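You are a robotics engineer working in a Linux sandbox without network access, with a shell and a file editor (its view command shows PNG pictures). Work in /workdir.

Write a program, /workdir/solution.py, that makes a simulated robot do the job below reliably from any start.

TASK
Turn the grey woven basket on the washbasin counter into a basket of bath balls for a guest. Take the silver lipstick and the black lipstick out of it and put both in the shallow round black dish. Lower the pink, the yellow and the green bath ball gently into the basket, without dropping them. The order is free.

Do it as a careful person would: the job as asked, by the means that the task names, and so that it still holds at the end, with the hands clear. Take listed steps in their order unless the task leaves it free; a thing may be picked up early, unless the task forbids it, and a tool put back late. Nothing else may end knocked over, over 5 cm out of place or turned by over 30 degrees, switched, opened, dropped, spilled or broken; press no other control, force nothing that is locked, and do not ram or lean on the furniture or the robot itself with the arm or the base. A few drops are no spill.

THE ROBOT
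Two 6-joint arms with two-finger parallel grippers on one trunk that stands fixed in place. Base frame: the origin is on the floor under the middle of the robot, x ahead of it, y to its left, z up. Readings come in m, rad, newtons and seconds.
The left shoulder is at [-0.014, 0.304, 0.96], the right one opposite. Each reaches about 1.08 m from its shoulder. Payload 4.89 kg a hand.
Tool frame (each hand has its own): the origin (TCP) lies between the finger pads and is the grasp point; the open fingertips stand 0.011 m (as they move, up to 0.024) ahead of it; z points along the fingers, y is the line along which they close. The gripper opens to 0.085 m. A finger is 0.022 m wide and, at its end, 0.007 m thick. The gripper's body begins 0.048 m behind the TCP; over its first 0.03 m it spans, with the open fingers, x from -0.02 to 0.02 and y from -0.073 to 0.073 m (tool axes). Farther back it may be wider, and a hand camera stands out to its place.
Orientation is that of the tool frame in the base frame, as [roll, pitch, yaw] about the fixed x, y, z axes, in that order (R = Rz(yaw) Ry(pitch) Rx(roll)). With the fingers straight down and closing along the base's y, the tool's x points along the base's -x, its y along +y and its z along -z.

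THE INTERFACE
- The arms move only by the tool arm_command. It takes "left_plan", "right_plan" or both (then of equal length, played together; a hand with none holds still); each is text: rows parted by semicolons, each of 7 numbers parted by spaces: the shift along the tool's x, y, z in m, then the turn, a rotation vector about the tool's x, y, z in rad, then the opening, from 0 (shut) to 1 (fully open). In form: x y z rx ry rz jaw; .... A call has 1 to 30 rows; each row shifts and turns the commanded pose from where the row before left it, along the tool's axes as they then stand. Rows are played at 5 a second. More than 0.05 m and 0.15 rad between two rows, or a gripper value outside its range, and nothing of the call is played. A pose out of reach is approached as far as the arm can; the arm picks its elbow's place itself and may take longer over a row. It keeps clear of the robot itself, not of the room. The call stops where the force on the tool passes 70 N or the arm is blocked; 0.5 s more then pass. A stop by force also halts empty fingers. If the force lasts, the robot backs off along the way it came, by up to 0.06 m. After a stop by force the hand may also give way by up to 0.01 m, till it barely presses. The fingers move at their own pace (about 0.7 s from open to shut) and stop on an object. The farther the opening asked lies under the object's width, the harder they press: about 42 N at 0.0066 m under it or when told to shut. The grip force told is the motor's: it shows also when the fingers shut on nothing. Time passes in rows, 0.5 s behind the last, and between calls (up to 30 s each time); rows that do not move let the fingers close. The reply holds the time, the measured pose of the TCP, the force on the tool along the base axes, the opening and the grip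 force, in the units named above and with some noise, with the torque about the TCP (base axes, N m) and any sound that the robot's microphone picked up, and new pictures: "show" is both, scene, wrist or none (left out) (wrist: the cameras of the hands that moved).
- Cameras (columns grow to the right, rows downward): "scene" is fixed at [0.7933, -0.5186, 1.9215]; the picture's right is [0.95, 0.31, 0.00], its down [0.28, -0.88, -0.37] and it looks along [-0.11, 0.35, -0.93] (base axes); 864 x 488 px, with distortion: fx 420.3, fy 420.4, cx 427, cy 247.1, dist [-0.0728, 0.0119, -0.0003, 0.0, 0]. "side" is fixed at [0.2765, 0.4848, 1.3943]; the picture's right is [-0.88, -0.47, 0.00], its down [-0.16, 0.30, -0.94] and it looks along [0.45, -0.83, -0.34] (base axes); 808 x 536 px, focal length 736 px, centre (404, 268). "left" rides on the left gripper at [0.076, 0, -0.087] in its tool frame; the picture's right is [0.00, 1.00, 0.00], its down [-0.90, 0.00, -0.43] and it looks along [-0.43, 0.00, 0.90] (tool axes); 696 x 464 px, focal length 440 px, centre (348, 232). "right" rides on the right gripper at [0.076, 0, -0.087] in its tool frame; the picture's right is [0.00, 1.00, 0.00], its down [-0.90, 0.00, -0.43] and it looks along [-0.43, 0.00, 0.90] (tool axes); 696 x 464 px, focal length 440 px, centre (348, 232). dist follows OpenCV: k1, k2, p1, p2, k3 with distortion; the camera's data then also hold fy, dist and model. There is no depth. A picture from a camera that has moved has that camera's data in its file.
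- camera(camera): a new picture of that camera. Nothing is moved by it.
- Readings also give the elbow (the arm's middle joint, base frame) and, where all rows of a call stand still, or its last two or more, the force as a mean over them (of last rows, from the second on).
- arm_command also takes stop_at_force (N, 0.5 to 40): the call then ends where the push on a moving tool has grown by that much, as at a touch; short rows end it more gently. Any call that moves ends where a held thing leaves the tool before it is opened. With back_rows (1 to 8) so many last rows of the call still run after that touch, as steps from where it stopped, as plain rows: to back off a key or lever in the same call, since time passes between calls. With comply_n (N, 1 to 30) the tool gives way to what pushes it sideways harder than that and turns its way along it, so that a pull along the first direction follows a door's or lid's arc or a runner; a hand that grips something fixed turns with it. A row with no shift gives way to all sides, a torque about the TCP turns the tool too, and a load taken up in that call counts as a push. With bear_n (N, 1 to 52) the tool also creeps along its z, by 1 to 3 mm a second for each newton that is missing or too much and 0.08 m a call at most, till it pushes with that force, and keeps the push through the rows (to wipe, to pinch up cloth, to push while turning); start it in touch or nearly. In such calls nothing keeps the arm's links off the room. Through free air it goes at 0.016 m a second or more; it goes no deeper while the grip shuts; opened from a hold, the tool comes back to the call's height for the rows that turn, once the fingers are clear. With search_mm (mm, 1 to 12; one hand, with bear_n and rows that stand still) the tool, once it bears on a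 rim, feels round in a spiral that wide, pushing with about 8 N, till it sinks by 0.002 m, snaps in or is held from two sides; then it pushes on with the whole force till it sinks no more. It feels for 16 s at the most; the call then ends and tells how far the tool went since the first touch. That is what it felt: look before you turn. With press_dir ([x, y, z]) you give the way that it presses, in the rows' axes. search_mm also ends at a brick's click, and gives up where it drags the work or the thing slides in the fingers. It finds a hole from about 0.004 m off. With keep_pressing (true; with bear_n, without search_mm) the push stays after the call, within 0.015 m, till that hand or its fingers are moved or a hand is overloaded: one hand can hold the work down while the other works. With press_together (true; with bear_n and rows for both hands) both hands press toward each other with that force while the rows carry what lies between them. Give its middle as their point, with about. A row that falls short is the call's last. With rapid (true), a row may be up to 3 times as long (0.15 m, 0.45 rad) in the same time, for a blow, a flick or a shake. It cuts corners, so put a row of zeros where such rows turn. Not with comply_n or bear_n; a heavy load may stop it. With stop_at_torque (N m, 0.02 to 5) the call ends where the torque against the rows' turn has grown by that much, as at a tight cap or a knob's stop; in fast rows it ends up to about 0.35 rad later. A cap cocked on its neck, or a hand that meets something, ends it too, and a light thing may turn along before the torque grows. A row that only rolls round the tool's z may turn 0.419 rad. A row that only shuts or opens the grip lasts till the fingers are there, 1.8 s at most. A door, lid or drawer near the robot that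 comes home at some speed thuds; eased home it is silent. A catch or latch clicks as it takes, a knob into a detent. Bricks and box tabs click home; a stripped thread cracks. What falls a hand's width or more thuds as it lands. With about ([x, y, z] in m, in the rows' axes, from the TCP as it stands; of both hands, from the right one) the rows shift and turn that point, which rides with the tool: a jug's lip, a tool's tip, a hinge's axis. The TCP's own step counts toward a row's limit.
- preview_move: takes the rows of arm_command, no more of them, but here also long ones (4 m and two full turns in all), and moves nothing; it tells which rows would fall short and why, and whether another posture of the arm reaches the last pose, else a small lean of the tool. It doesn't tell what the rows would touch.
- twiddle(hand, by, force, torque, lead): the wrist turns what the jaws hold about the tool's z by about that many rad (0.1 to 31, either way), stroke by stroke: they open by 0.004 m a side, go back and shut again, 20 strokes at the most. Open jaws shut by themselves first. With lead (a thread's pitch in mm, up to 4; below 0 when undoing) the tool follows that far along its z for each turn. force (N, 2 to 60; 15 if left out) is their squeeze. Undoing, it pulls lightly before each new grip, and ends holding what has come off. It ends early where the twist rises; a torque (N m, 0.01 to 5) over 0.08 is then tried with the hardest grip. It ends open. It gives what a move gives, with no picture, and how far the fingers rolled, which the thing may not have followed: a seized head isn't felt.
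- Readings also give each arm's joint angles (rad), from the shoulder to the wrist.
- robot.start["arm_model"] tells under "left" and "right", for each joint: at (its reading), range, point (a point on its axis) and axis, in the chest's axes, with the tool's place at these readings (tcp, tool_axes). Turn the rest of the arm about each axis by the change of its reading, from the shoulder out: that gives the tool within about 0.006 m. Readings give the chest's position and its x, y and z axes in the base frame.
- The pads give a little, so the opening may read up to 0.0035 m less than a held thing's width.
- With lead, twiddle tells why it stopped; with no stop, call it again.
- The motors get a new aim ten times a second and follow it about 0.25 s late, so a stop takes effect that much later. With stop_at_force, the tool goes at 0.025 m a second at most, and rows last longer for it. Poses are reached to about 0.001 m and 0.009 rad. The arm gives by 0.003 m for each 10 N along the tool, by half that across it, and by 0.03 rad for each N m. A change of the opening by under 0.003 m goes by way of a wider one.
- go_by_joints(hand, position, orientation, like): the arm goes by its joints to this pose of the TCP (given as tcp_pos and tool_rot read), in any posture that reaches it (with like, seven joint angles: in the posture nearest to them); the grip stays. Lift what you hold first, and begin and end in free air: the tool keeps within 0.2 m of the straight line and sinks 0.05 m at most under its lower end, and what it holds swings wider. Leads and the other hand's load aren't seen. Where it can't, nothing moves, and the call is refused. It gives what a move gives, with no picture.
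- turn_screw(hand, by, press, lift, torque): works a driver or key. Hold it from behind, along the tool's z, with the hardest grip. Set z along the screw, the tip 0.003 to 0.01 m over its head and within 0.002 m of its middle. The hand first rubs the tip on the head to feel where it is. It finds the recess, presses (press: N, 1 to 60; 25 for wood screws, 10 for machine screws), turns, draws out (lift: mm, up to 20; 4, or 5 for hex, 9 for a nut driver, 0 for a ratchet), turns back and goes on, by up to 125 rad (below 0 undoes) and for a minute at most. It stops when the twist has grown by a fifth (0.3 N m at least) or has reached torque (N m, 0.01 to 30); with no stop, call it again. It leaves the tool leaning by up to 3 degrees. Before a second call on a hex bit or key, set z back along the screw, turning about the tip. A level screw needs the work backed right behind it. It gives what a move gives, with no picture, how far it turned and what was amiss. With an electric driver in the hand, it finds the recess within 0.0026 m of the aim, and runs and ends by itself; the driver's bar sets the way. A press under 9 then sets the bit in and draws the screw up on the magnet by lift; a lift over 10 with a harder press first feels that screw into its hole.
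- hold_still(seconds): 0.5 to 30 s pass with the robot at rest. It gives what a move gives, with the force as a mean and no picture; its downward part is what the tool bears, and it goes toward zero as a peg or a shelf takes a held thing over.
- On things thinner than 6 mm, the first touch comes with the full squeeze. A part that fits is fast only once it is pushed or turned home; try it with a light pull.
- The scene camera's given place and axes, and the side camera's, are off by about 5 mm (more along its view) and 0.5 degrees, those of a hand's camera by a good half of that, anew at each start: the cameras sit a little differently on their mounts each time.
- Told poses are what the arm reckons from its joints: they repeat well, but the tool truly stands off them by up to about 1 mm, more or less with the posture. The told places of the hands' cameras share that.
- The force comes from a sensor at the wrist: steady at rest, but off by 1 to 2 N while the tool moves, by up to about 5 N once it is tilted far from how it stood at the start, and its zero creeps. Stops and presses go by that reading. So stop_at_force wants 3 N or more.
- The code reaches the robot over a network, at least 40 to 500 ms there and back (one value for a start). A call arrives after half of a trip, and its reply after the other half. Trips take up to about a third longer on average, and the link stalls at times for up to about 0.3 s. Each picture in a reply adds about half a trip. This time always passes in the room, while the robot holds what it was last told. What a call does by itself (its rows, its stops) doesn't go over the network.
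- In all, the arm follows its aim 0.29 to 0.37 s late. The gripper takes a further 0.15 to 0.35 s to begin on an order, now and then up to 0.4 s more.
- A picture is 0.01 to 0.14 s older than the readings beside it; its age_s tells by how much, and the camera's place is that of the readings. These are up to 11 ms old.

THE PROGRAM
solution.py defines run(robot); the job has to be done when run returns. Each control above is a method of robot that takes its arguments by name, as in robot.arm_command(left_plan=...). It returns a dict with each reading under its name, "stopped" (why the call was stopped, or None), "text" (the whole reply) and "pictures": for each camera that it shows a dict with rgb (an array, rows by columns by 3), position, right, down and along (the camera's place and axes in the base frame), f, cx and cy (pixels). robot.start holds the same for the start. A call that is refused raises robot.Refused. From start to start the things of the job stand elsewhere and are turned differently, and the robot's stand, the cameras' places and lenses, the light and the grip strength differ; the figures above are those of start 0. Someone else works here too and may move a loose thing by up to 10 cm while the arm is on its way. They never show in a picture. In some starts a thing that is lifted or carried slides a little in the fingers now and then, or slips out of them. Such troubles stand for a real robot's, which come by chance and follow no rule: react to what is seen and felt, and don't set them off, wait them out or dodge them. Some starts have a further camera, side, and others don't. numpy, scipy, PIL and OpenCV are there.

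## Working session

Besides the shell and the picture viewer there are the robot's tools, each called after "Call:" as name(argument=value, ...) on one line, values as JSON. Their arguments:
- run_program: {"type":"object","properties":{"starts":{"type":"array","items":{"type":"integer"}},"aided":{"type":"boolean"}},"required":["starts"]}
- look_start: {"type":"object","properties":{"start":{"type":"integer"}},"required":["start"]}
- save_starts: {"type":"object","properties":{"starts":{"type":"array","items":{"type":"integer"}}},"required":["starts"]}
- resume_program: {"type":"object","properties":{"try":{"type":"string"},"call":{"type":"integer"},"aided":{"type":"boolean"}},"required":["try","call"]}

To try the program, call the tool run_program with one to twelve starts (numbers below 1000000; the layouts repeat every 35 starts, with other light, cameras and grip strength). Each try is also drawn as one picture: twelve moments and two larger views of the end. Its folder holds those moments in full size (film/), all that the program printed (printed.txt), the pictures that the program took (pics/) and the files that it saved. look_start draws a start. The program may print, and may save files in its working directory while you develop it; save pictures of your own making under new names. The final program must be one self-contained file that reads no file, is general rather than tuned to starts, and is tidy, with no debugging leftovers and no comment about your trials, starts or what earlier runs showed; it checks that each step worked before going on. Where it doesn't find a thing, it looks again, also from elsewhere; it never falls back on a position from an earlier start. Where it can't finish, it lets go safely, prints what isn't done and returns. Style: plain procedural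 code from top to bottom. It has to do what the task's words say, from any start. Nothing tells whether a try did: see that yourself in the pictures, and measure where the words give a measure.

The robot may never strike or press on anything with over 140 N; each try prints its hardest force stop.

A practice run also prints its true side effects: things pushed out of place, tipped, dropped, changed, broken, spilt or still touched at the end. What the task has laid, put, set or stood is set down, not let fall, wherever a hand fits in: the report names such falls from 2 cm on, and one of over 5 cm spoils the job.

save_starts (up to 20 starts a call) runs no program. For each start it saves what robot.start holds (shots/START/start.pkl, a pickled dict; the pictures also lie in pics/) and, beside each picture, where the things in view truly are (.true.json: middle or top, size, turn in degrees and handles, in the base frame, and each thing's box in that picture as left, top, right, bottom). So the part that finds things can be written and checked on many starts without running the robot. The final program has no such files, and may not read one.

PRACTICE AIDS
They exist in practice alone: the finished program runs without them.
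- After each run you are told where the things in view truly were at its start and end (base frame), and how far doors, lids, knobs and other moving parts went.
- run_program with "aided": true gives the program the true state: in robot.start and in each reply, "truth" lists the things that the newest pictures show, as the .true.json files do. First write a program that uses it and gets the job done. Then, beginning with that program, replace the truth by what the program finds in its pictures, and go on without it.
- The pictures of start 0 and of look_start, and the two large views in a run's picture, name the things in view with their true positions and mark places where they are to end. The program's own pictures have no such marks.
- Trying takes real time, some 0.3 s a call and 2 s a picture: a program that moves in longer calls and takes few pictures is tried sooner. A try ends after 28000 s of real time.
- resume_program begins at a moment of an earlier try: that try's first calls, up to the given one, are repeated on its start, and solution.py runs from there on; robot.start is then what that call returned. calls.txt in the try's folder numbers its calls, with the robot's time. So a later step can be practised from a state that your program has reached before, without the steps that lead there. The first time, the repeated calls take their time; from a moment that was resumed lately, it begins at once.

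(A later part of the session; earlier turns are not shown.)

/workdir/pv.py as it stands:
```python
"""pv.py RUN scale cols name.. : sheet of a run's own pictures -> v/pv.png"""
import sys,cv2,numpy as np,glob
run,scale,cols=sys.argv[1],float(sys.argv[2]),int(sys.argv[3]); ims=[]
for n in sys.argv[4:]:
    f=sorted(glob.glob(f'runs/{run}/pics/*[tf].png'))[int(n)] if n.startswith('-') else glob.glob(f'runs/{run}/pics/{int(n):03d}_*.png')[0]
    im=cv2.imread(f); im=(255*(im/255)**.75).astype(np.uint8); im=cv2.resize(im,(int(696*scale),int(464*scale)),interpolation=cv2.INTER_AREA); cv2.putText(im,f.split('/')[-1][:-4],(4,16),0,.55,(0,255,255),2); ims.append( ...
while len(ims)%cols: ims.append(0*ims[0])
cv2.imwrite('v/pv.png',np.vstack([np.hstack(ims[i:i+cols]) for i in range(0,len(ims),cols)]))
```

View /workdir/v/a.png

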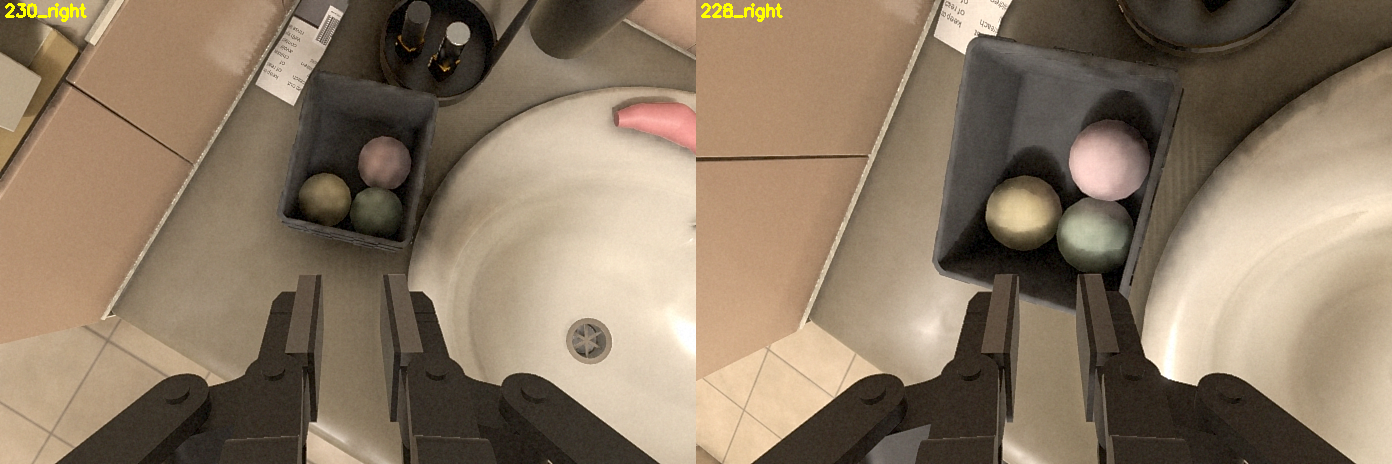

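View /workdir/v/b.png

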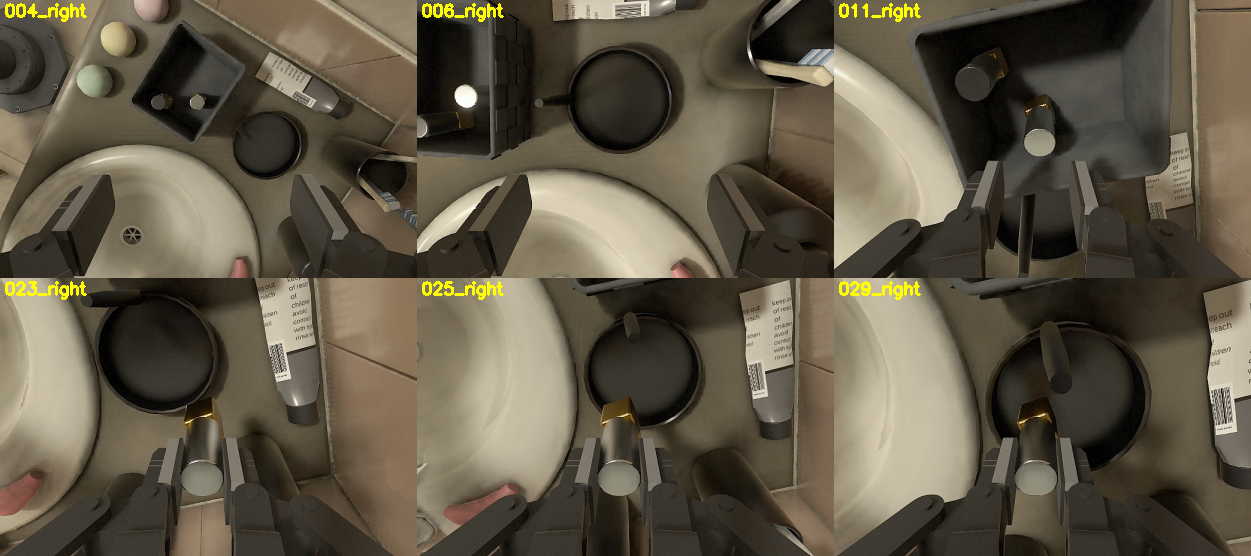

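View /workdir/v/c.png

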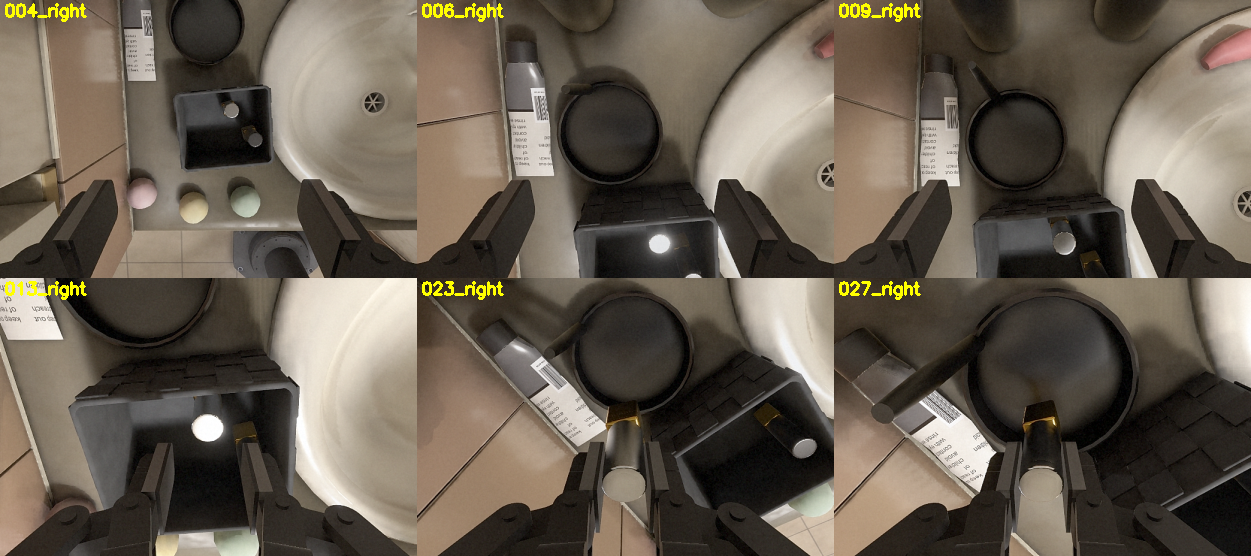

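```bash
cd /workdir; md5sum solution.py final_v4.py
```

```text
44a93eb5e2d879d25fc05923b2db2e19  solution.py
44a93eb5e2d879d25fc05923b2db2e19  final_v4.py
```

Call:
run_program(starts=[10501,10502,10505,10506,10507,10508,10509,10512,10514,10515,10516,10517])

```text
start 10501: the program ran to its end; ended at 325 s after 145 calls; force stops 0; side effects: none; picture: runs/038_start10501/film.png
truly, at the start (base frame, m): lipstick middle [0.808, -0.322, 0.887], turned -112.0 degrees; ring dish middle [0.92, -0.437, 0.912], turned -135.0 degrees; lipstick middle [0.755, -0.324, 0.887], turned -112.0 degrees; bath fizzer middle [0.745, -0.102, 0.874], turned -93.0 degrees; woven basket middle [0.794, -0.299, 0.894], turned -122.0 degrees; bath fizzer middle [0.694, -0.165, 0.874], turned -135.0 degrees; bath fizzer middle [0.686, -0.247, 0.874], turned -135.0 degrees
truly, at the end (base frame, m): lipstick middle [0.932, -0.42, 0.888], turned -114.0 degrees; ring dish middle [0.92, -0.437, 0.912], turned -135.0 degrees; lipstick middle [0.895, -0.428, 0.888], turned -14.0 degrees; bath fizzer middle [0.782, -0.27, 0.887], turned 7.0 degrees; woven basket middle [0.794, -0.298, 0.894], turned -122.0 degrees; bath fizzer middle [0.798, -0.323, 0.878], turned 93.0 degrees; bath fizzer middle [0.833, -0.282, 0.878], turned -113.0 degrees
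truly, parts that move: soap dispenser pump slides from 0 (shut) to 14 (open) mm: -0 at the start, -0 to -0 on the way, -0 at the end; spray trigger turns from 0 (shut) to 22 (open) degrees: -0 at the start, -0 to -0 on the way, -0 at the end
Setback: the ball could not be lowered nearer than 66 mm to the basket's floor
Done: the lipsticks are in the dish, the balls in the basket.

start 10502: the program ran to its end; ended at 275 s after 132 calls; force stops 0; side effects: none; picture: runs/038_start10502/film.png
truly, at the start (base frame, m): lipstick middle [0.817, -0.306, 0.887], turned -27.0 degrees; ring dish middle [0.92, -0.437, 0.912], turned -135.0 degrees; lipstick middle [0.815, -0.359, 0.887], turned -27.0 degrees; bath fizzer middle [0.81, -0.15, 0.874], turned -140.0 degrees; woven basket middle [0.793, -0.318, 0.894], turned -37.0 degrees; bath fizzer middle [0.883, -0.244, 0.874], turned 61.0 degrees; bath fizzer middle [0.66, -0.252, 0.874], turned -175.0 degrees; room spray bottle middle [0.839, -0.086, 1.179], turned 155.0 degrees; spray trigger middle [0.851, -0.061, 1.238], turned to -0.0 degrees (shut 0.0, open 22.0); basin tap lever middle [0.707, -0.698, 0.953], turned to -0.0 degrees (shut 0.0, open 25.0); basin tap heat collar middle [0.72, -0.711, 0.936], turned to 0.0 degrees (shut 45.0, open -45.0); scent refill box middle [0.879, -0.132, 1.169], turned -129.0 degrees
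truly, at the end (base frame, m): lipstick middle [0.903, -0.429, 0.888], turned -117.0 degrees; ring dish middle [0.92, -0.437, 0.912], turned -135.0 degrees; lipstick middle [0.941, -0.428, 0.888], turned -20.0 degrees; bath fizzer middle [0.798, -0.292, 0.887], turned -131.0 degrees; woven basket middle [0.795, -0.319, 0.894], turned -38.0 degrees; bath fizzer middle [0.799, -0.345, 0.878], turned 31.0 degrees; bath fizzer middle [0.754, -0.318, 0.878], turned -138.0 degrees; room spray bottle middle [0.839, -0.086, 1.179], turned 155.0 degrees; spray trigger middle [0.851, -0.061, 1.238], turned to -0.0 degrees (shut 0.0, open 22.0); basin tap lever middle [0.707, -0.698, 0.953], turned to -0.0 degrees (shut 0.0, open 25.0); basin tap heat collar middle [0.72, -0.711, 0.936], turned to 0.0 degrees (shut 45.0, open -45.0); scent refill box middle [0.879, -0.132, 1.169], turned -129.0 degrees
truly, parts that move: spray trigger turns from 0 (shut) to 22 (open) degrees: -0 at the start, -0 to -0 on the way, -0 at the end; basin tap lever turns from 0 (shut) to 25 (open) degrees: -0 at the start, -0 to -0 on the way, -0 at the end; basin tap heat collar turns from 45 (shut) to -45 (open) degrees: 0 at the start, 0 to 0 on the way, 0 at the end; soap dispenser pump slides from 0 (shut) to 14 (open) mm: -0 at the start, -0 to -0 on the way, -0 at the end
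Done: the lipsticks are in the dish, the balls in the basket.

start 10505: the program ran to its end; ended at 256 s after 132 calls; force stops 0; side effects: none; picture: runs/038_start10505/film.png
truly, at the start (base frame, m): lipstick middle [0.854, -0.324, 0.887], turned -5.0 degrees; ring dish middle [0.956, -0.473, 0.912], turned -135.0 degrees; bath fizzer middle [0.862, -0.201, 0.874], turned -51.0 degrees; woven basket middle [0.837, -0.344, 0.894], turned -15.0 degrees; bath fizzer middle [0.75, -0.212, 0.874], turned -135.0 degrees; bath fizzer middle [0.704, -0.271, 0.874], turned 3.0 degrees; basin tap lever middle [0.742, -0.733, 0.953], turned to -0.0 degrees (shut 0.0, open 25.0); basin tap heat collar middle [0.755, -0.747, 0.936], turned to 0.0 degrees (shut 45.0, open -45.0)
truly, at the end (base frame, m): lipstick middle [0.936, -0.472, 0.888], turned -125.0 degrees; ring dish middle [0.956, -0.473, 0.912], turned -135.0 degrees; lipstick middle [0.967, -0.454, 0.888], turned 0.0 degrees; bath fizzer middle [0.86, -0.324, 0.887], turned -35.0 degrees; woven basket middle [0.836, -0.346, 0.894], turned -15.0 degrees; bath fizzer middle [0.815, -0.355, 0.878], turned -84.0 degrees; bath fizzer middle [0.863, -0.379, 0.878], turned 43.0 degrees; basin tap lever middle [0.742, -0.733, 0.953], turned to -0.0 degrees (shut 0.0, open 25.0); basin tap heat collar middle [0.755, -0.747, 0.936], turned to 0.0 degrees (shut 45.0, open -45.0)
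truly, parts that move: basin tap lever turns from 0 (shut) to 25 (open) degrees: -0 at the start, -0 to -0 on the way, -0 at the end; basin tap heat collar turns from 45 (shut) to -45 (open) degrees: 0 at the start, 0 to 0 on the way, 0 at the end; spray trigger turns from 0 (shut) to 22 (open) degrees: -0 at the start, -0 to -0 on the way, -0 at the end; soap dispenser pump slides from 0 (shut) to 14 (open) mm: -0 at the start, -0 to -0 on the way, -0 at the end
Done: the lipsticks are in the dish, the balls in the basket.

start 10506: the program ran to its end; ended at 283 s after 140 calls; force stops 0; side effects: none; picture: runs/038_start10506/film.png
truly, at the start (base frame, m): lipstick middle [0.827, -0.267, 0.887], turned -35.0 degrees; ring dish middle [0.92, -0.437, 0.912], turned -135.0 degrees; bath fizzer middle [0.749, -0.112, 0.874], turned 125.0 degrees; woven basket middle [0.802, -0.276, 0.894], turned -45.0 degrees; bath fizzer middle [0.685, -0.152, 0.874], turned 135.0 degrees; bath fizzer middle [0.651, -0.248, 0.874], turned 78.0 degrees
truly, at the end (base frame, m): lipstick middle [0.9, -0.438, 0.888], turned -117.0 degrees; ring dish middle [0.92, -0.437, 0.912], turned -135.0 degrees; lipstick middle [0.936, -0.414, 0.888], turned -50.0 degrees; bath fizzer middle [0.775, -0.28, 0.887], turned 122.0 degrees; woven basket middle [0.798, -0.277, 0.894], turned -44.0 degrees; bath fizzer middle [0.823, -0.281, 0.878], turned 98.0 degrees; bath fizzer middle [0.791, -0.235, 0.878], turned 133.0 degrees
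truly, parts that move: spray trigger turns from 0 (shut) to 22 (open) degrees: -0 at the start, -0 to -0 on the way, -0 at the end; soap dispenser pump slides from 0 (shut) to 14 (open) mm: -0 at the start, -0 to -0 on the way, -0 at the end; first aid tin lid turns from 0 (shut) to 100 (open) degrees: -0 at the start, -0 to -0 on the way, -0 at the end; left vanity door turns from 0 (shut) to 88 (open) degrees: 0 at the start, 0 to 0 on the way, 0 at the end
Done: the lipsticks are in the dish, the balls in the basket.

start 10507: the program ran to its end; ended at 296 s after 148 calls; force stops 0; side effects: none; picture: runs/038_start10507/film.png
truly, at the start (base frame, m): lipstick middle [0.439, -0.831, 0.887], turned -81.0 degrees; ring dish middle [0.391, -0.96, 0.912], turned 180.0 degrees; lipstick middle [0.395, -0.86, 0.887], turned -81.0 degrees; bath fizzer middle [0.499, -0.597, 0.874], turned -100.0 degrees; woven basket middle [0.416, -0.818, 0.894], turned -91.0 degrees; bath fizzer middle [0.43, -0.63, 0.874], turned 180.0 degrees; bath fizzer middle [0.333, -0.605, 0.874], turned -136.0 degrees; basin tap lever middle [0.056, -0.993, 0.953], turned to -0.0 degrees (shut 0.0, open 25.0); soap dispenser pump middle [0.29, -1.042, 1.029], slid to -0.0 (shut 0.0, open 0.014); basin tap heat collar middle [0.056, -1.012, 0.936], turned to 0.0 degrees (shut 45.0, open -45.0); worn soap middle [0.164, -0.991, 0.883], turned -168.0 degrees; lipstick cap middle [0.395, -0.86, 0.904], turned -81.0 degrees; soap dispenser middle [0.292, -1.053, 0.925], turned -172.0 degrees; lipstick cap middle [0.439, -0.831, 0.904], turned -81.0 degrees; scent refill box middle [0.578, -0.715, 1.169], turned -174.0 degrees
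truly, at the end (base frame, m): lipstick middle [0.409, -0.95, 0.888], turned 174.0 degrees; ring dish middle [0.391, -0.96, 0.912], turned 180.0 degrees; lipstick middle [0.37, -0.96, 0.888], turned -111.0 degrees; bath fizzer middle [0.441, -0.832, 0.886], turned -98.0 degrees; woven basket middle [0.413, -0.818, 0.894], turned -92.0 degrees; bath fizzer middle [0.387, -0.846, 0.878], turned 139.0 degrees; bath fizzer middle [0.389, -0.787, 0.878], turned -68.0 degrees; basin tap lever middle [0.056, -0.993, 0.953], turned to -0.0 degrees (shut 0.0, open 25.0); soap dispenser pump middle [0.29, -1.042, 1.029], slid to -0.0 (shut 0.0, open 0.014); basin tap heat collar middle [0.056, -1.012, 0.936], turned to 0.0 degrees (shut 45.0, open -45.0); worn soap middle [0.164, -0.991, 0.883], turned -168.0 degrees; lipstick cap middle [0.37, -0.96, 0.905], turned -111.0 degrees; soap dispenser middle [0.292, -1.053, 0.925], turned -172.0 degrees; scent refill box middle [0.578, -0.715, 1.169], turned -174.0 degrees; lipstick cap middle [0.409, -0.95, 0.905], turned 174.0 degrees
truly, parts that move: basin tap lever turns from 0 (shut) to 25 (open) degrees: -0 at the start, -0 to -0 on the way, -0 at the end; soap dispenser pump slides from 0 (shut) to 14 (open) mm: -0 at the start, -0 to -0 on the way, -0 at the end; basin tap heat collar turns from 45 (shut) to -45 (open) degrees: 0 at the start, 0 to 0 on the way, 0 at the end; spray trigger turns from 0 (shut) to 22 (open) degrees: -0 at the start, -0 to -0 on the way, -0 at the end; left vanity door turns from 0 (shut) to 88 (open) degrees: 0 at the start, 0 to 0 on the way, 0 at the end; first aid tin lid turns from 0 (shut) to 100 (open) degrees: -0 at the start, -0 to -0 on the way, -0 at the end
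Done: the lipsticks are in the dish, the balls in the basket.

start 10508: the program ran to its end; ended at 270 s after 131 calls; force stops 0; side effects: none; picture: runs/038_start10508/film.png
truly, at the start (base frame, m): lipstick middle [0.829, -0.336, 0.887], turned -125.0 degrees; ring dish middle [0.92, -0.437, 0.912], turned -135.0 degrees; lipstick middle [0.776, -0.327, 0.887], turned -125.0 degrees; bath fizzer middle [0.742, -0.104, 0.874], turned 47.0 degrees; woven basket middle [0.82, -0.311, 0.894], turned -135.0 degrees; bath fizzer middle [0.736, -0.201, 0.874], turned -44.0 degrees; bath fizzer middle [0.69, -0.264, 0.874], turned 67.0 degrees; basin tap lever middle [0.707, -0.698, 0.953], turned to -0.0 degrees (shut 0.0, open 25.0); basin tap heat collar middle [0.72, -0.711, 0.936], turned to 0.0 degrees (shut 45.0, open -45.0); worn soap middle [0.782, -0.619, 0.883], turned -123.0 degrees; soap dispenser pump middle [0.907, -0.566, 1.029], slid to -0.0 (shut 0.0, open 0.014); lipstick cap middle [0.776, -0.327, 0.904], turned -125.0 degrees
truly, at the end (base frame, m): lipstick middle [0.901, -0.439, 0.888], turned -125.0 degrees; ring dish middle [0.92, -0.437, 0.912], turned -135.0 degrees; lipstick middle [0.934, -0.419, 0.888], turned 0.0 degrees; bath fizzer middle [0.817, -0.279, 0.886], turned 134.0 degrees; woven basket middle [0.825, -0.31, 0.894], turned -136.0 degrees; bath fizzer middle [0.82, -0.334, 0.878], turned -85.0 degrees; bath fizzer middle [0.867, -0.306, 0.878], turned 54.0 degrees; basin tap lever middle [0.707, -0.698, 0.953], turned to -0.0 degrees (shut 0.0, open 25.0); basin tap heat collar middle [0.72, -0.711, 0.936], turned to 0.0 degrees (shut 45.0, open -45.0); worn soap middle [0.782, -0.619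, 0.883], turned -123.0 degrees; soap dispenser pump middle [0.907, -0.566, 1.029], slid to -0.0 (shut 0.0, open 0.014)
truly, parts that move: basin tap lever turns from 0 (shut) to 25 (open) degrees: -0 at the start, -0 to -0 on the way, -0 at the end; basin tap heat collar turns from 45 (shut) to -45 (open) degrees: 0 at the start, 0 to 0 on the way, 0 at the end; soap dispenser pump slides from 0 (shut) to 14 (open) mm: -0 at the start, -0 to -0 on the way, -0 at the end; spray trigger turns from 0 (shut) to 22 (open) degrees: -0 at the start, -0 to -0 on the way, -0 at the end; first aid tin lid turns from 0 (shut) to 100 (open) degrees: -0 at the start, -0 to -0 on the way, -0 at the end
Done: the lipsticks are in the dish, the balls in the basket.

start 10509: the program ran to its end; ended at 277 s after 135 calls; force stops 0; side effects: none; picture: runs/038_start10509/film.png
truly, at the start (base frame, m): lipstick middle [0.847, -0.328, 0.887], turned -35.0 degrees; ring dish middle [0.92, -0.437, 0.912], turned -135.0 degrees; lipstick middle [0.837, -0.38, 0.887], turned -35.0 degrees; bath fizzer middle [0.805, -0.155, 0.874], turned -129.0 degrees; woven basket middle [0.822, -0.336, 0.894], turned -45.0 degrees; bath fizzer middle [0.714, -0.177, 0.874], turned -135.0 degrees; bath fizzer middle [0.665, -0.225, 0.874], turned -132.0 degrees
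truly, at the end (base frame, m): lipstick middle [0.9, -0.437, 0.888], turned -128.0 degrees; ring dish middle [0.92, -0.437, 0.912], turned -135.0 degrees; lipstick middle [0.932, -0.419, 0.888], turned 0.0 degrees; bath fizzer middle [0.849, -0.329, 0.887], turned -146.0 degrees; woven basket middle [0.821, -0.337, 0.894], turned -45.0 degrees; bath fizzer middle [0.794, -0.334, 0.878], turned -69.0 degrees; bath fizzer middle [0.826, -0.378, 0.878], turned -126.0 degrees
truly, parts that move: spray trigger turns from 0 (shut) to 22 (open) degrees: -0 at the start, -0 to -0 on the way, -0 at the end; soap dispenser pump slides from 0 (shut) to 14 (open) mm: -0 at the start, -0 to -0 on the way, -0 at the end
Done: the lipsticks are in the dish, the balls in the basket.

start 10512: the program ran to its end; ended at 318 s after 132 calls; force stops 0; side effects: none; picture: runs/038_start10512/film.png
truly, at the start (base frame, m): lipstick middle [0.806, -0.282, 0.887], turned 51.0 degrees; ring dish middle [0.92, -0.437, 0.912], turned -135.0 degrees; lipstick middle [0.858, -0.295, 0.887], turned 51.0 degrees; bath fizzer middle [0.808, -0.158, 0.874], turned 111.0 degrees; woven basket middle [0.813, -0.308, 0.894], turned 41.0 degrees; bath fizzer middle [0.714, -0.177, 0.874], turned -135.0 degrees; bath fizzer middle [0.702, -0.272, 0.874], turned 75.0 degrees; room spray bottle middle [0.839, -0.086, 1.179], turned 155.0 degrees; spray trigger middle [0.851, -0.061, 1.238], turned to -0.0 degrees (shut 0.0, open 22.0); basin tap lever middle [0.707, -0.698, 0.953], turned to -0.0 degrees (shut 0.0, open 25.0); scent refill box middle [0.879, -0.132, 1.169], turned -129.0 degrees; basin tap heat collar middle [0.72, -0.711, 0.936], turned to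 0.0 degrees (shut 45.0, open -45.0)
truly, at the end (base frame, m): lipstick middle [0.904, -0.428, 0.888], turned -113.0 degrees; ring dish middle [0.92, -0.437, 0.912], turned -135.0 degrees; lipstick middle [0.94, -0.427, 0.888], turned -16.0 degrees; bath fizzer middle [0.782, -0.3, 0.878], turned 2.0 degrees; woven basket middle [0.81, -0.306, 0.894], turned 41.0 degrees; bath fizzer middle [0.801, -0.347, 0.878], turned -132.0 degrees; bath fizzer middle [0.838, -0.305, 0.878], turned 20.0 degrees; room spray bottle middle [0.839, -0.086, 1.179], turned 155.0 degrees; spray trigger middle [0.851, -0.061, 1.238], turned to -0.0 degrees (shut 0.0, open 22.0); basin tap lever middle [0.707, -0.698, 0.953], turned to -0.0 degrees (shut 0.0, open 25.0); scent refill box middle [0.879, -0.132, 1.169], turned -129.0 degrees; basin tap heat collar middle [0.72, -0.711, 0.936], turned to 0.0 degrees (shut 45.0, open -45.0)
truly, parts that move: spray trigger turns from 0 (shut) to 22 (open) degrees: -0 at the start, -0 to -0 on the way, -0 at the end; basin tap lever turns from 0 (shut) to 25 (open) degrees: -0 at the start, -0 to -0 on the way, -0 at the end; basin tap heat collar turns from 45 (shut) to -45 (open) degrees: 0 at the start, 0 to 0 on the way, 0 at the end; soap dispenser pump slides from 0 (shut) to 14 (open) mm: -0 at the start, -0 to -0 on the way, -0 at the end
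Done: the lipsticks are in the dish, the balls in the basket.

start 10514: the program ran to its end; ended at 286 s after 132 calls; force stops 0; side effects: none; picture: runs/038_start10514/film.png
truly, at the start (base frame, m): ring dish middle [0.885, -0.473, 0.912], turned -135.0 degrees; lipstick middle [0.797, -0.397, 0.887], turned -27.0 degrees; bath fizzer middle [0.826, -0.253, 0.874], turned -102.0 degrees; woven basket middle [0.775, -0.356, 0.894], turned -37.0 degrees; bath fizzer middle [0.679, -0.212, 0.874], turned -135.0 degrees; bath fizzer middle [0.704, -0.148, 0.874], turned -133.0 degrees; basin tap lever middle [0.671, -0.733, 0.953], turned to -0.0 degrees (shut 0.0, open 25.0); basin tap heat collar middle [0.685, -0.747, 0.936], turned to 0.0 degrees (shut 45.0, open -45.0); worn soap middle [0.747, -0.655, 0.883], turned -123.0 degrees; soap dispenser pump middle [0.871, -0.602, 1.029], slid to -0.0 (shut 0.0, open 0.014); spray trigger middle [0.815, -0.096, 1.238], turned to -0.0 degrees (shut 0.0, open 22.0); room spray bottle middle [0.804, -0.121, 1.179], turned 155.0 degrees; lipstick cap middle [0.797, -0.397, 0.904], turned -27.0 degrees
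truly, at the end (base frame, m): lipstick middle [0.867, -0.474, 0.888], turned -125.0 degrees; ring dish middle [0.885, -0.473, 0.912], turned -135.0 degrees; lipstick middle [0.901, -0.462, 0.888], turned -9.0 degrees; bath fizzer middle [0.805, -0.346, 0.887], turned -110.0 degrees; woven basket middle [0.777, -0.359, 0.894], turned -38.0 degrees; bath fizzer middle [0.788, -0.4, 0.878], turned -152.0 degrees; bath fizzer middle [0.752, -0.364, 0.878], turned -74.0 degrees; basin tap lever middle [0.671, -0.733, 0.953], turned to -0.0 degrees (shut 0.0, open 25.0); basin tap heat collar middle [0.685, -0.747, 0.936], turned to 0.0 degrees (shut 45.0, open -45.0); worn soap middle [0.747, -0.655, 0.883], turned -123.0 degrees; soap dispenser pump middle [0.871, -0.602, 1.029], slid to -0.0 (shut 0.0, open 0.014); spray trigger middle [0.815, -0.096, 1.238], turned to -0.0 degrees (shut 0.0, open 22.0); room spray bottle middle [0.804, -0.121, 1.179], turned 155.0 degrees
truly, parts that move: basin tap lever turns from 0 (shut) to 25 (open) degrees: -0 at the start, -0 to -0 on the way, -0 at the end; basin tap heat collar turns from 45 (shut) to -45 (open) degrees: 0 at the start, 0 to 0 on the way, 0 at the end; soap dispenser pump slides from 0 (shut) to 14 (open) mm: -0 at the start, -0 to -0 on the way, -0 at the end; spray trigger turns from 0 (shut) to 22 (open) degrees: -0 at the start, -0 to -0 on the way, -0 at the end; first aid tin lid turns from 0 (shut) to 100 (open) degrees: -0 at the start, -0 to -0 on the way, -0 at the end
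Done: the lipsticks are in the dish, the balls in the basket.

start 10515: the program ran to its end; ended at 329 s after 161 calls; force stops 0; side effects: none; picture: runs/038_start10515/film.png
truly, at the start (base frame, m): lipstick middle [0.793, -0.372, 0.887], turned -125.0 degrees; ring dish middle [0.885, -0.473, 0.912], turned -135.0 degrees; lipstick middle [0.741, -0.362, 0.887], turned -125.0 degrees; bath fizzer middle [0.767, -0.22, 0.874], turned -43.0 degrees; woven basket middle [0.785, -0.346, 0.894], turned -135.0 degrees; bath fizzer middle [0.715, -0.149, 0.874], turned -41.0 degrees; bath fizzer middle [0.621, -0.273, 0.874], turned -166.0 degrees; room spray bottle middle [0.804, -0.121, 1.179], turned 155.0 degrees; spray trigger middle [0.815, -0.096, 1.238], turned to -0.0 degrees (shut 0.0, open 22.0); scent refill box middle [0.844, -0.167, 1.169], turned -129.0 degrees; candle glass middle [0.888, -0.028, 1.117], turned -135.0 degrees; basin tap lever middle [0.671, -0.733, 0.953], turned to -0.0 degrees (shut 0.0, open 25.0)
truly, at the end (base frame, m): lipstick middle [0.864, -0.473, 0.888], turned -145.0 degrees; ring dish middle [0.885, -0.473, 0.912], turned -135.0 degrees; lipstick middle [0.897, -0.455, 0.888], turned 95.0 degrees; bath fizzer middle [0.757, -0.335, 0.887], turned 31.0 degrees; woven basket middle [0.785, -0.347, 0.894], turned -135.0 degrees; bath fizzer middle [0.808, -0.322, 0.878], turned -160.0 degrees; bath fizzer middle [0.778, -0.388, 0.878], turned -177.0 degrees; room spray bottle middle [0.804, -0.121, 1.179], turned 155.0 degrees; spray trigger middle [0.815, -0.096, 1.238], turned to -0.0 degrees (shut 0.0, open 22.0); scent refill box middle [0.844, -0.167, 1.169], turned -129.0 degrees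; candle glass middle [0.888, -0.028, 1.117], turned -135.0 degrees; basin tap lever middle [0.671, -0.733, 0.953], turned to -0.0 degrees (shut 0.0, open 25.0)
truly, parts that move: spray trigger turns from 0 (shut) to 22 (open) degrees: -0 at the start, -0 to -0 on the way, -0 at the end; basin tap lever turns from 0 (shut) to 25 (open) degrees: -0 at the start, -0 to -0 on the way, -0 at the end; soap dispenser pump slides from 0 (shut) to 14 (open) mm: -0 at the start, -0 to -0 on the way, -0 at the end; first aid tin lid turns from 0 (shut) to 100 (open) degrees: -0 at the start, -0 to -0 on the way, -0 at the end
Setback: no clear pose to take a lipstick
Done: the lipsticks are in the dish, the balls in the basket.

start 10516: the program ran to its end; ended at 269 s after 130 calls; force stops 0; side effects: none; picture: runs/038_start10516/film.png
truly, at the start (base frame, m): lipstick middle [0.829, -0.336, 0.887], turned -125.0 degrees; ring dish middle [0.92, -0.437, 0.912], turned -135.0 degrees; lipstick middle [0.776, -0.327, 0.887], turned -125.0 degrees; bath fizzer middle [0.765, -0.112, 0.874], turned -142.0 degrees; woven basket middle [0.82, -0.311, 0.894], turned -135.0 degrees; bath fizzer middle [0.633, -0.211, 0.874], turned -89.0 degrees; bath fizzer middle [0.7, -0.274, 0.874], turned 98.0 degrees; room spray bottle middle [0.839, -0.086, 1.179], turned 155.0 degrees; spray trigger middle [0.851, -0.061, 1.238], turned to -0.0 degrees (shut 0.0, open 22.0); scent refill box middle [0.879, -0.132, 1.169], turned -129.0 degrees
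truly, at the end (base frame, m): lipstick middle [0.9, -0.438, 0.888], turned -125.0 degrees; ring dish middle [0.92, -0.437, 0.912], turned -135.0 degrees; lipstick middle [0.931, -0.42, 0.888], turned 0.0 degrees; bath fizzer middle [0.82, -0.344, 0.887], turned 119.0 degrees; woven basket middle [0.818, -0.31, 0.894], turned -136.0 degrees; bath fizzer middle [0.818, -0.284, 0.878], turned -98.0 degrees; bath fizzer middle [0.776, -0.315, 0.878], turned 85.0 degrees; room spray bottle middle [0.839, -0.086, 1.179], turned 155.0 degrees; spray trigger middle [0.851, -0.061, 1.238], turned to -0.0 degrees (shut 0.0, open 22.0); scent refill box middle [0.879, -0.132, 1.169], turned -129.0 degrees
truly, parts that move: spray trigger turns from 0 (shut) to 22 (open) degrees: -0 at the start, -0 to -0 on the way, -0 at the end; soap dispenser pump slides from 0 (shut) to 14 (open) mm: -0 at the start, -0 to -0 on the way, -0 at the end; first aid tin lid turns from 0 (shut) to 100 (open) degrees: -0 at the start, -0 to -0 on the way, -0 at the end
Done: the lipsticks are in the dish, the balls in the basket.

start 10517: the program ran to its end; ended at 344 s after 159 calls; force stops 0; side effects: none; picture: runs/038_start10517/film.png
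truly, at the start (base frame, m): ring dish middle [0.92, -0.437, 0.912], turned -135.0 degrees; bath fizzer middle [0.868, -0.206, 0.874], turned -131.0 degrees; woven basket middle [0.825, -0.348, 0.894], turned -137.0 degrees; bath fizzer middle [0.755, -0.184, 0.874], turned -113.0 degrees; bath fizzer middle [0.689, -0.228, 0.874], turned -56.0 degrees; basin tap lever middle [0.707, -0.698, 0.953], turned to -0.0 degrees (shut 0.0, open 25.0); basin tap heat collar middle [0.72, -0.711, 0.936], turned to 0.0 degrees (shut 45.0, open -45.0); lipstick cap middle [0.78, -0.361, 0.904], turned -127.0 degrees; soap dispenser pump middle [0.907, -0.566, 1.029], slid to -0.0 (shut 0.0, open 0.014); worn soap middle [0.782, -0.619, 0.883], turned -123.0 degrees
truly, at the end (base frame, m): lipstick middle [0.904, -0.427, 0.888], turned -133.0 degrees; ring dish middle [0.92, -0.437, 0.912], turned -135.0 degrees; lipstick middle [0.934, -0.413, 0.888], turned -3.0 degrees; bath fizzer middle [0.789, -0.341, 0.878], turned 139.0 degrees; woven basket middle [0.82, -0.347, 0.894], turned -138.0 degrees; bath fizzer middle [0.844, -0.344, 0.878], turned 176.0 degrees; bath fizzer middle [0.812, -0.388, 0.878], turned -64.0 degrees; basin tap lever middle [0.707, -0.698, 0.953], turned to -0.0 degrees (shut 0.0, open 25.0); basin tap heat collar middle [0.72, -0.711, 0.936], turned to 0.0 degrees (shut 45.0, open -45.0); soap dispenser pump middle [0.907, -0.566, 1.029], slid to -0.0 (shut 0.0, open 0.014); worn soap middle [0.782, -0.619, 0.883], turned -123.0 degrees
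truly, parts that move: basin tap lever turns from 0 (shut) to 25 (open) degrees: -0 at the start, -0 to -0 on the way, -0 at the end; basin tap heat collar turns from 45 (shut) to -45 (open) degrees: 0 at the start, 0 to 0 on the way, 0 at the end; soap dispenser pump slides from 0 (shut) to 14 (open) mm: -0 at the start, -0 to -0 on the way, -0 at the end; spray trigger turns from 0 (shut) to 22 (open) degrees: -0 at the start, -0 to -0 on the way, -0 at the end
Setback: the things are not where they were
Done: the lipsticks are in the dish, the balls in the basket.
```

```bash
cd /workdir; md5sum solution.py final_v4.py; for r in 038_start10501 038_start10515 038_start10517 037_start10510 037_start10528 037_start10500 037_start10529; do echo == $r; grep -n -B1 hold_still runs/$r/calls.txt | tr '\n' ';'; echo; paste -d' ' <(grep camera runs/$r/calls.txt | cut -d' ' -f1) <(ls runs/$r/pics | grep png | grep -v '^000') | sed 's/_right.png//; s/ /:/' | tr '\n' ' '; echo; done
```

```text
44a93eb5e2d879d25fc05923b2db2e19  solution.py
44a93eb5e2d879d25fc05923b2db2e19  final_v4.py
== 038_start10501
125-125 275.0 s arm_command;126:126 276.7 s hold_still;
1:001_scene.png 3:004 6:008 8:010 10:013 13:018 21:028 24:032 29:038 32:042 40:053 43:057 48:063 51:067 60:078 68:088 71:092 80:103 82:105 91:116 94:120 103:130 111:140 114:144 123:154 130:162 133:165 142:176 144:178 
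== 038_start10515
47-47 101.1 s camera;48:48 106.5 s hold_still;
1:001_scene.png 3:003 5:006 7:008 10:012 18:023 21:027 26:033 29:037 38:049 40:051 47:060 50:064 52:066 54:069 57:073 65:083 68:086 73:092 76:096 85:107 93:116 96:120 105:130 107:132 116:143 119:146 128:156 136:166 140:170 149:180 158:190 160:192 
== 038_start10517
8-8 22.6 s camera;9:9 25.4 s hold_still;
1:001_scene.png 3:004 5:006 8:011 11:015 13:018 16:022 19:026 27:036 34:045 37:049 45:059 48:063 53:069 56:073 64:083 67:086 72:092 75:096 84:107 92:116 95:120 104:130 106:132 115:143 118:146 127:156 135:165 138:169 147:179 156:189 158:191 
== 037_start10510
67-67 139.0 s arm_command;68:68 140.6 s hold_still;
1:001_scene.png 3:004 6:008 14:019 17:023 22:029 25:033 33:043 40:052 43:056 51:066 54:070 59:076 62:080 72:092 74:095 83:105 91:115 94:118 103:128 105:131 114:141 117:145 127:156 135:165 138:169 147:179 156:189 158:191 
== 037_start10528
82-82 155.4 s arm_command;83:83 157.0 s hold_still;
1:001_scene.png 3:004 6:009_left.png 9:013_left.png 18:024_left.png 21:028_left.png 29:038_left.png 32:042_left.png 37:048_left.png 40:052_left.png 48:062_left.png 55:071_left.png 58:075_left.png 66:085_left.png 69:088_left.png 74:094_left.png 77:098_left.png 88:111_left.png 92:116_left.png 101:126_left.png 104:130_left.png 113:140_left.png 121:149_left.png 125:154 134:164 137:168 147:179_left.png 151:184 160:194 162:196 171:206 174:209 183:219 191:228 194:231 203:241 205:243 214:253 218:257_left.png 227:267_left.png 236:277_left.png 239:280_left.png 249:291_left.png 251:293_left.png 
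== 037_start10500
52-52 114.5 s arm_command;53:53 116.2 s hold_still;
1:001_scene.png 3:004 6:008 9:013 17:023 20:027 25:033 28:037 36:048 39:052 44:058 47:062 57:074 59:077 68:088 76:098 79:102 88:112 90:115 99:125 102:128 111:139 119:148 122:152 131:162 140:172 142:174 
== 037_start10529
119-119 275.6 s arm_command;120:120 277.4 s hold_still;
1:001_scene.png 3:003 5:007 7:009 9:012 12:017 20:027 23:031 28:038 31:042 39:053 42:057 47:063 50:067 59:078 67:088 70:092 79:103 81:105 90:116 93:120 102:130 110:140 114:145 124:156 127:160 130:163 139:173 148:183 150:185 
```

```bash
cd /workdir; python3 pv.py 038_start10501 .6 3 144 154 162 165 176 178; cp v/pv.png v/a.png; python3 pv.py 038_start10515 .6 3 49 51 60 64 66 69; cp v/pv.png v/b.png; python3 pv.py 038_start10517 .6 3 4 6 11 15 18 22; cp v/pv.png v/c.png
python3 pv.py 037_start10510 .5 3 76 80 92; cp v/pv.png v/d1.png; python3 pv.py 037_start10528 .5 3 94 98 111; cp v/pv.png v/d2.png; python3 pv.py 037_start10500 .5 3 58 62 74; cp v/pv.png v/d3.png; python3 pv.py 037_start10529 .5 3 140 145 156; cp v/pv.png v/d4.png; python3 -c "
import cv2,numpy as np
cv2.imwrite('v/d.png',np.vstack([cv2.imread('v/d%d.png'%i) for i in (1,2,3,4)]))"
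```

```text
(no output)
```

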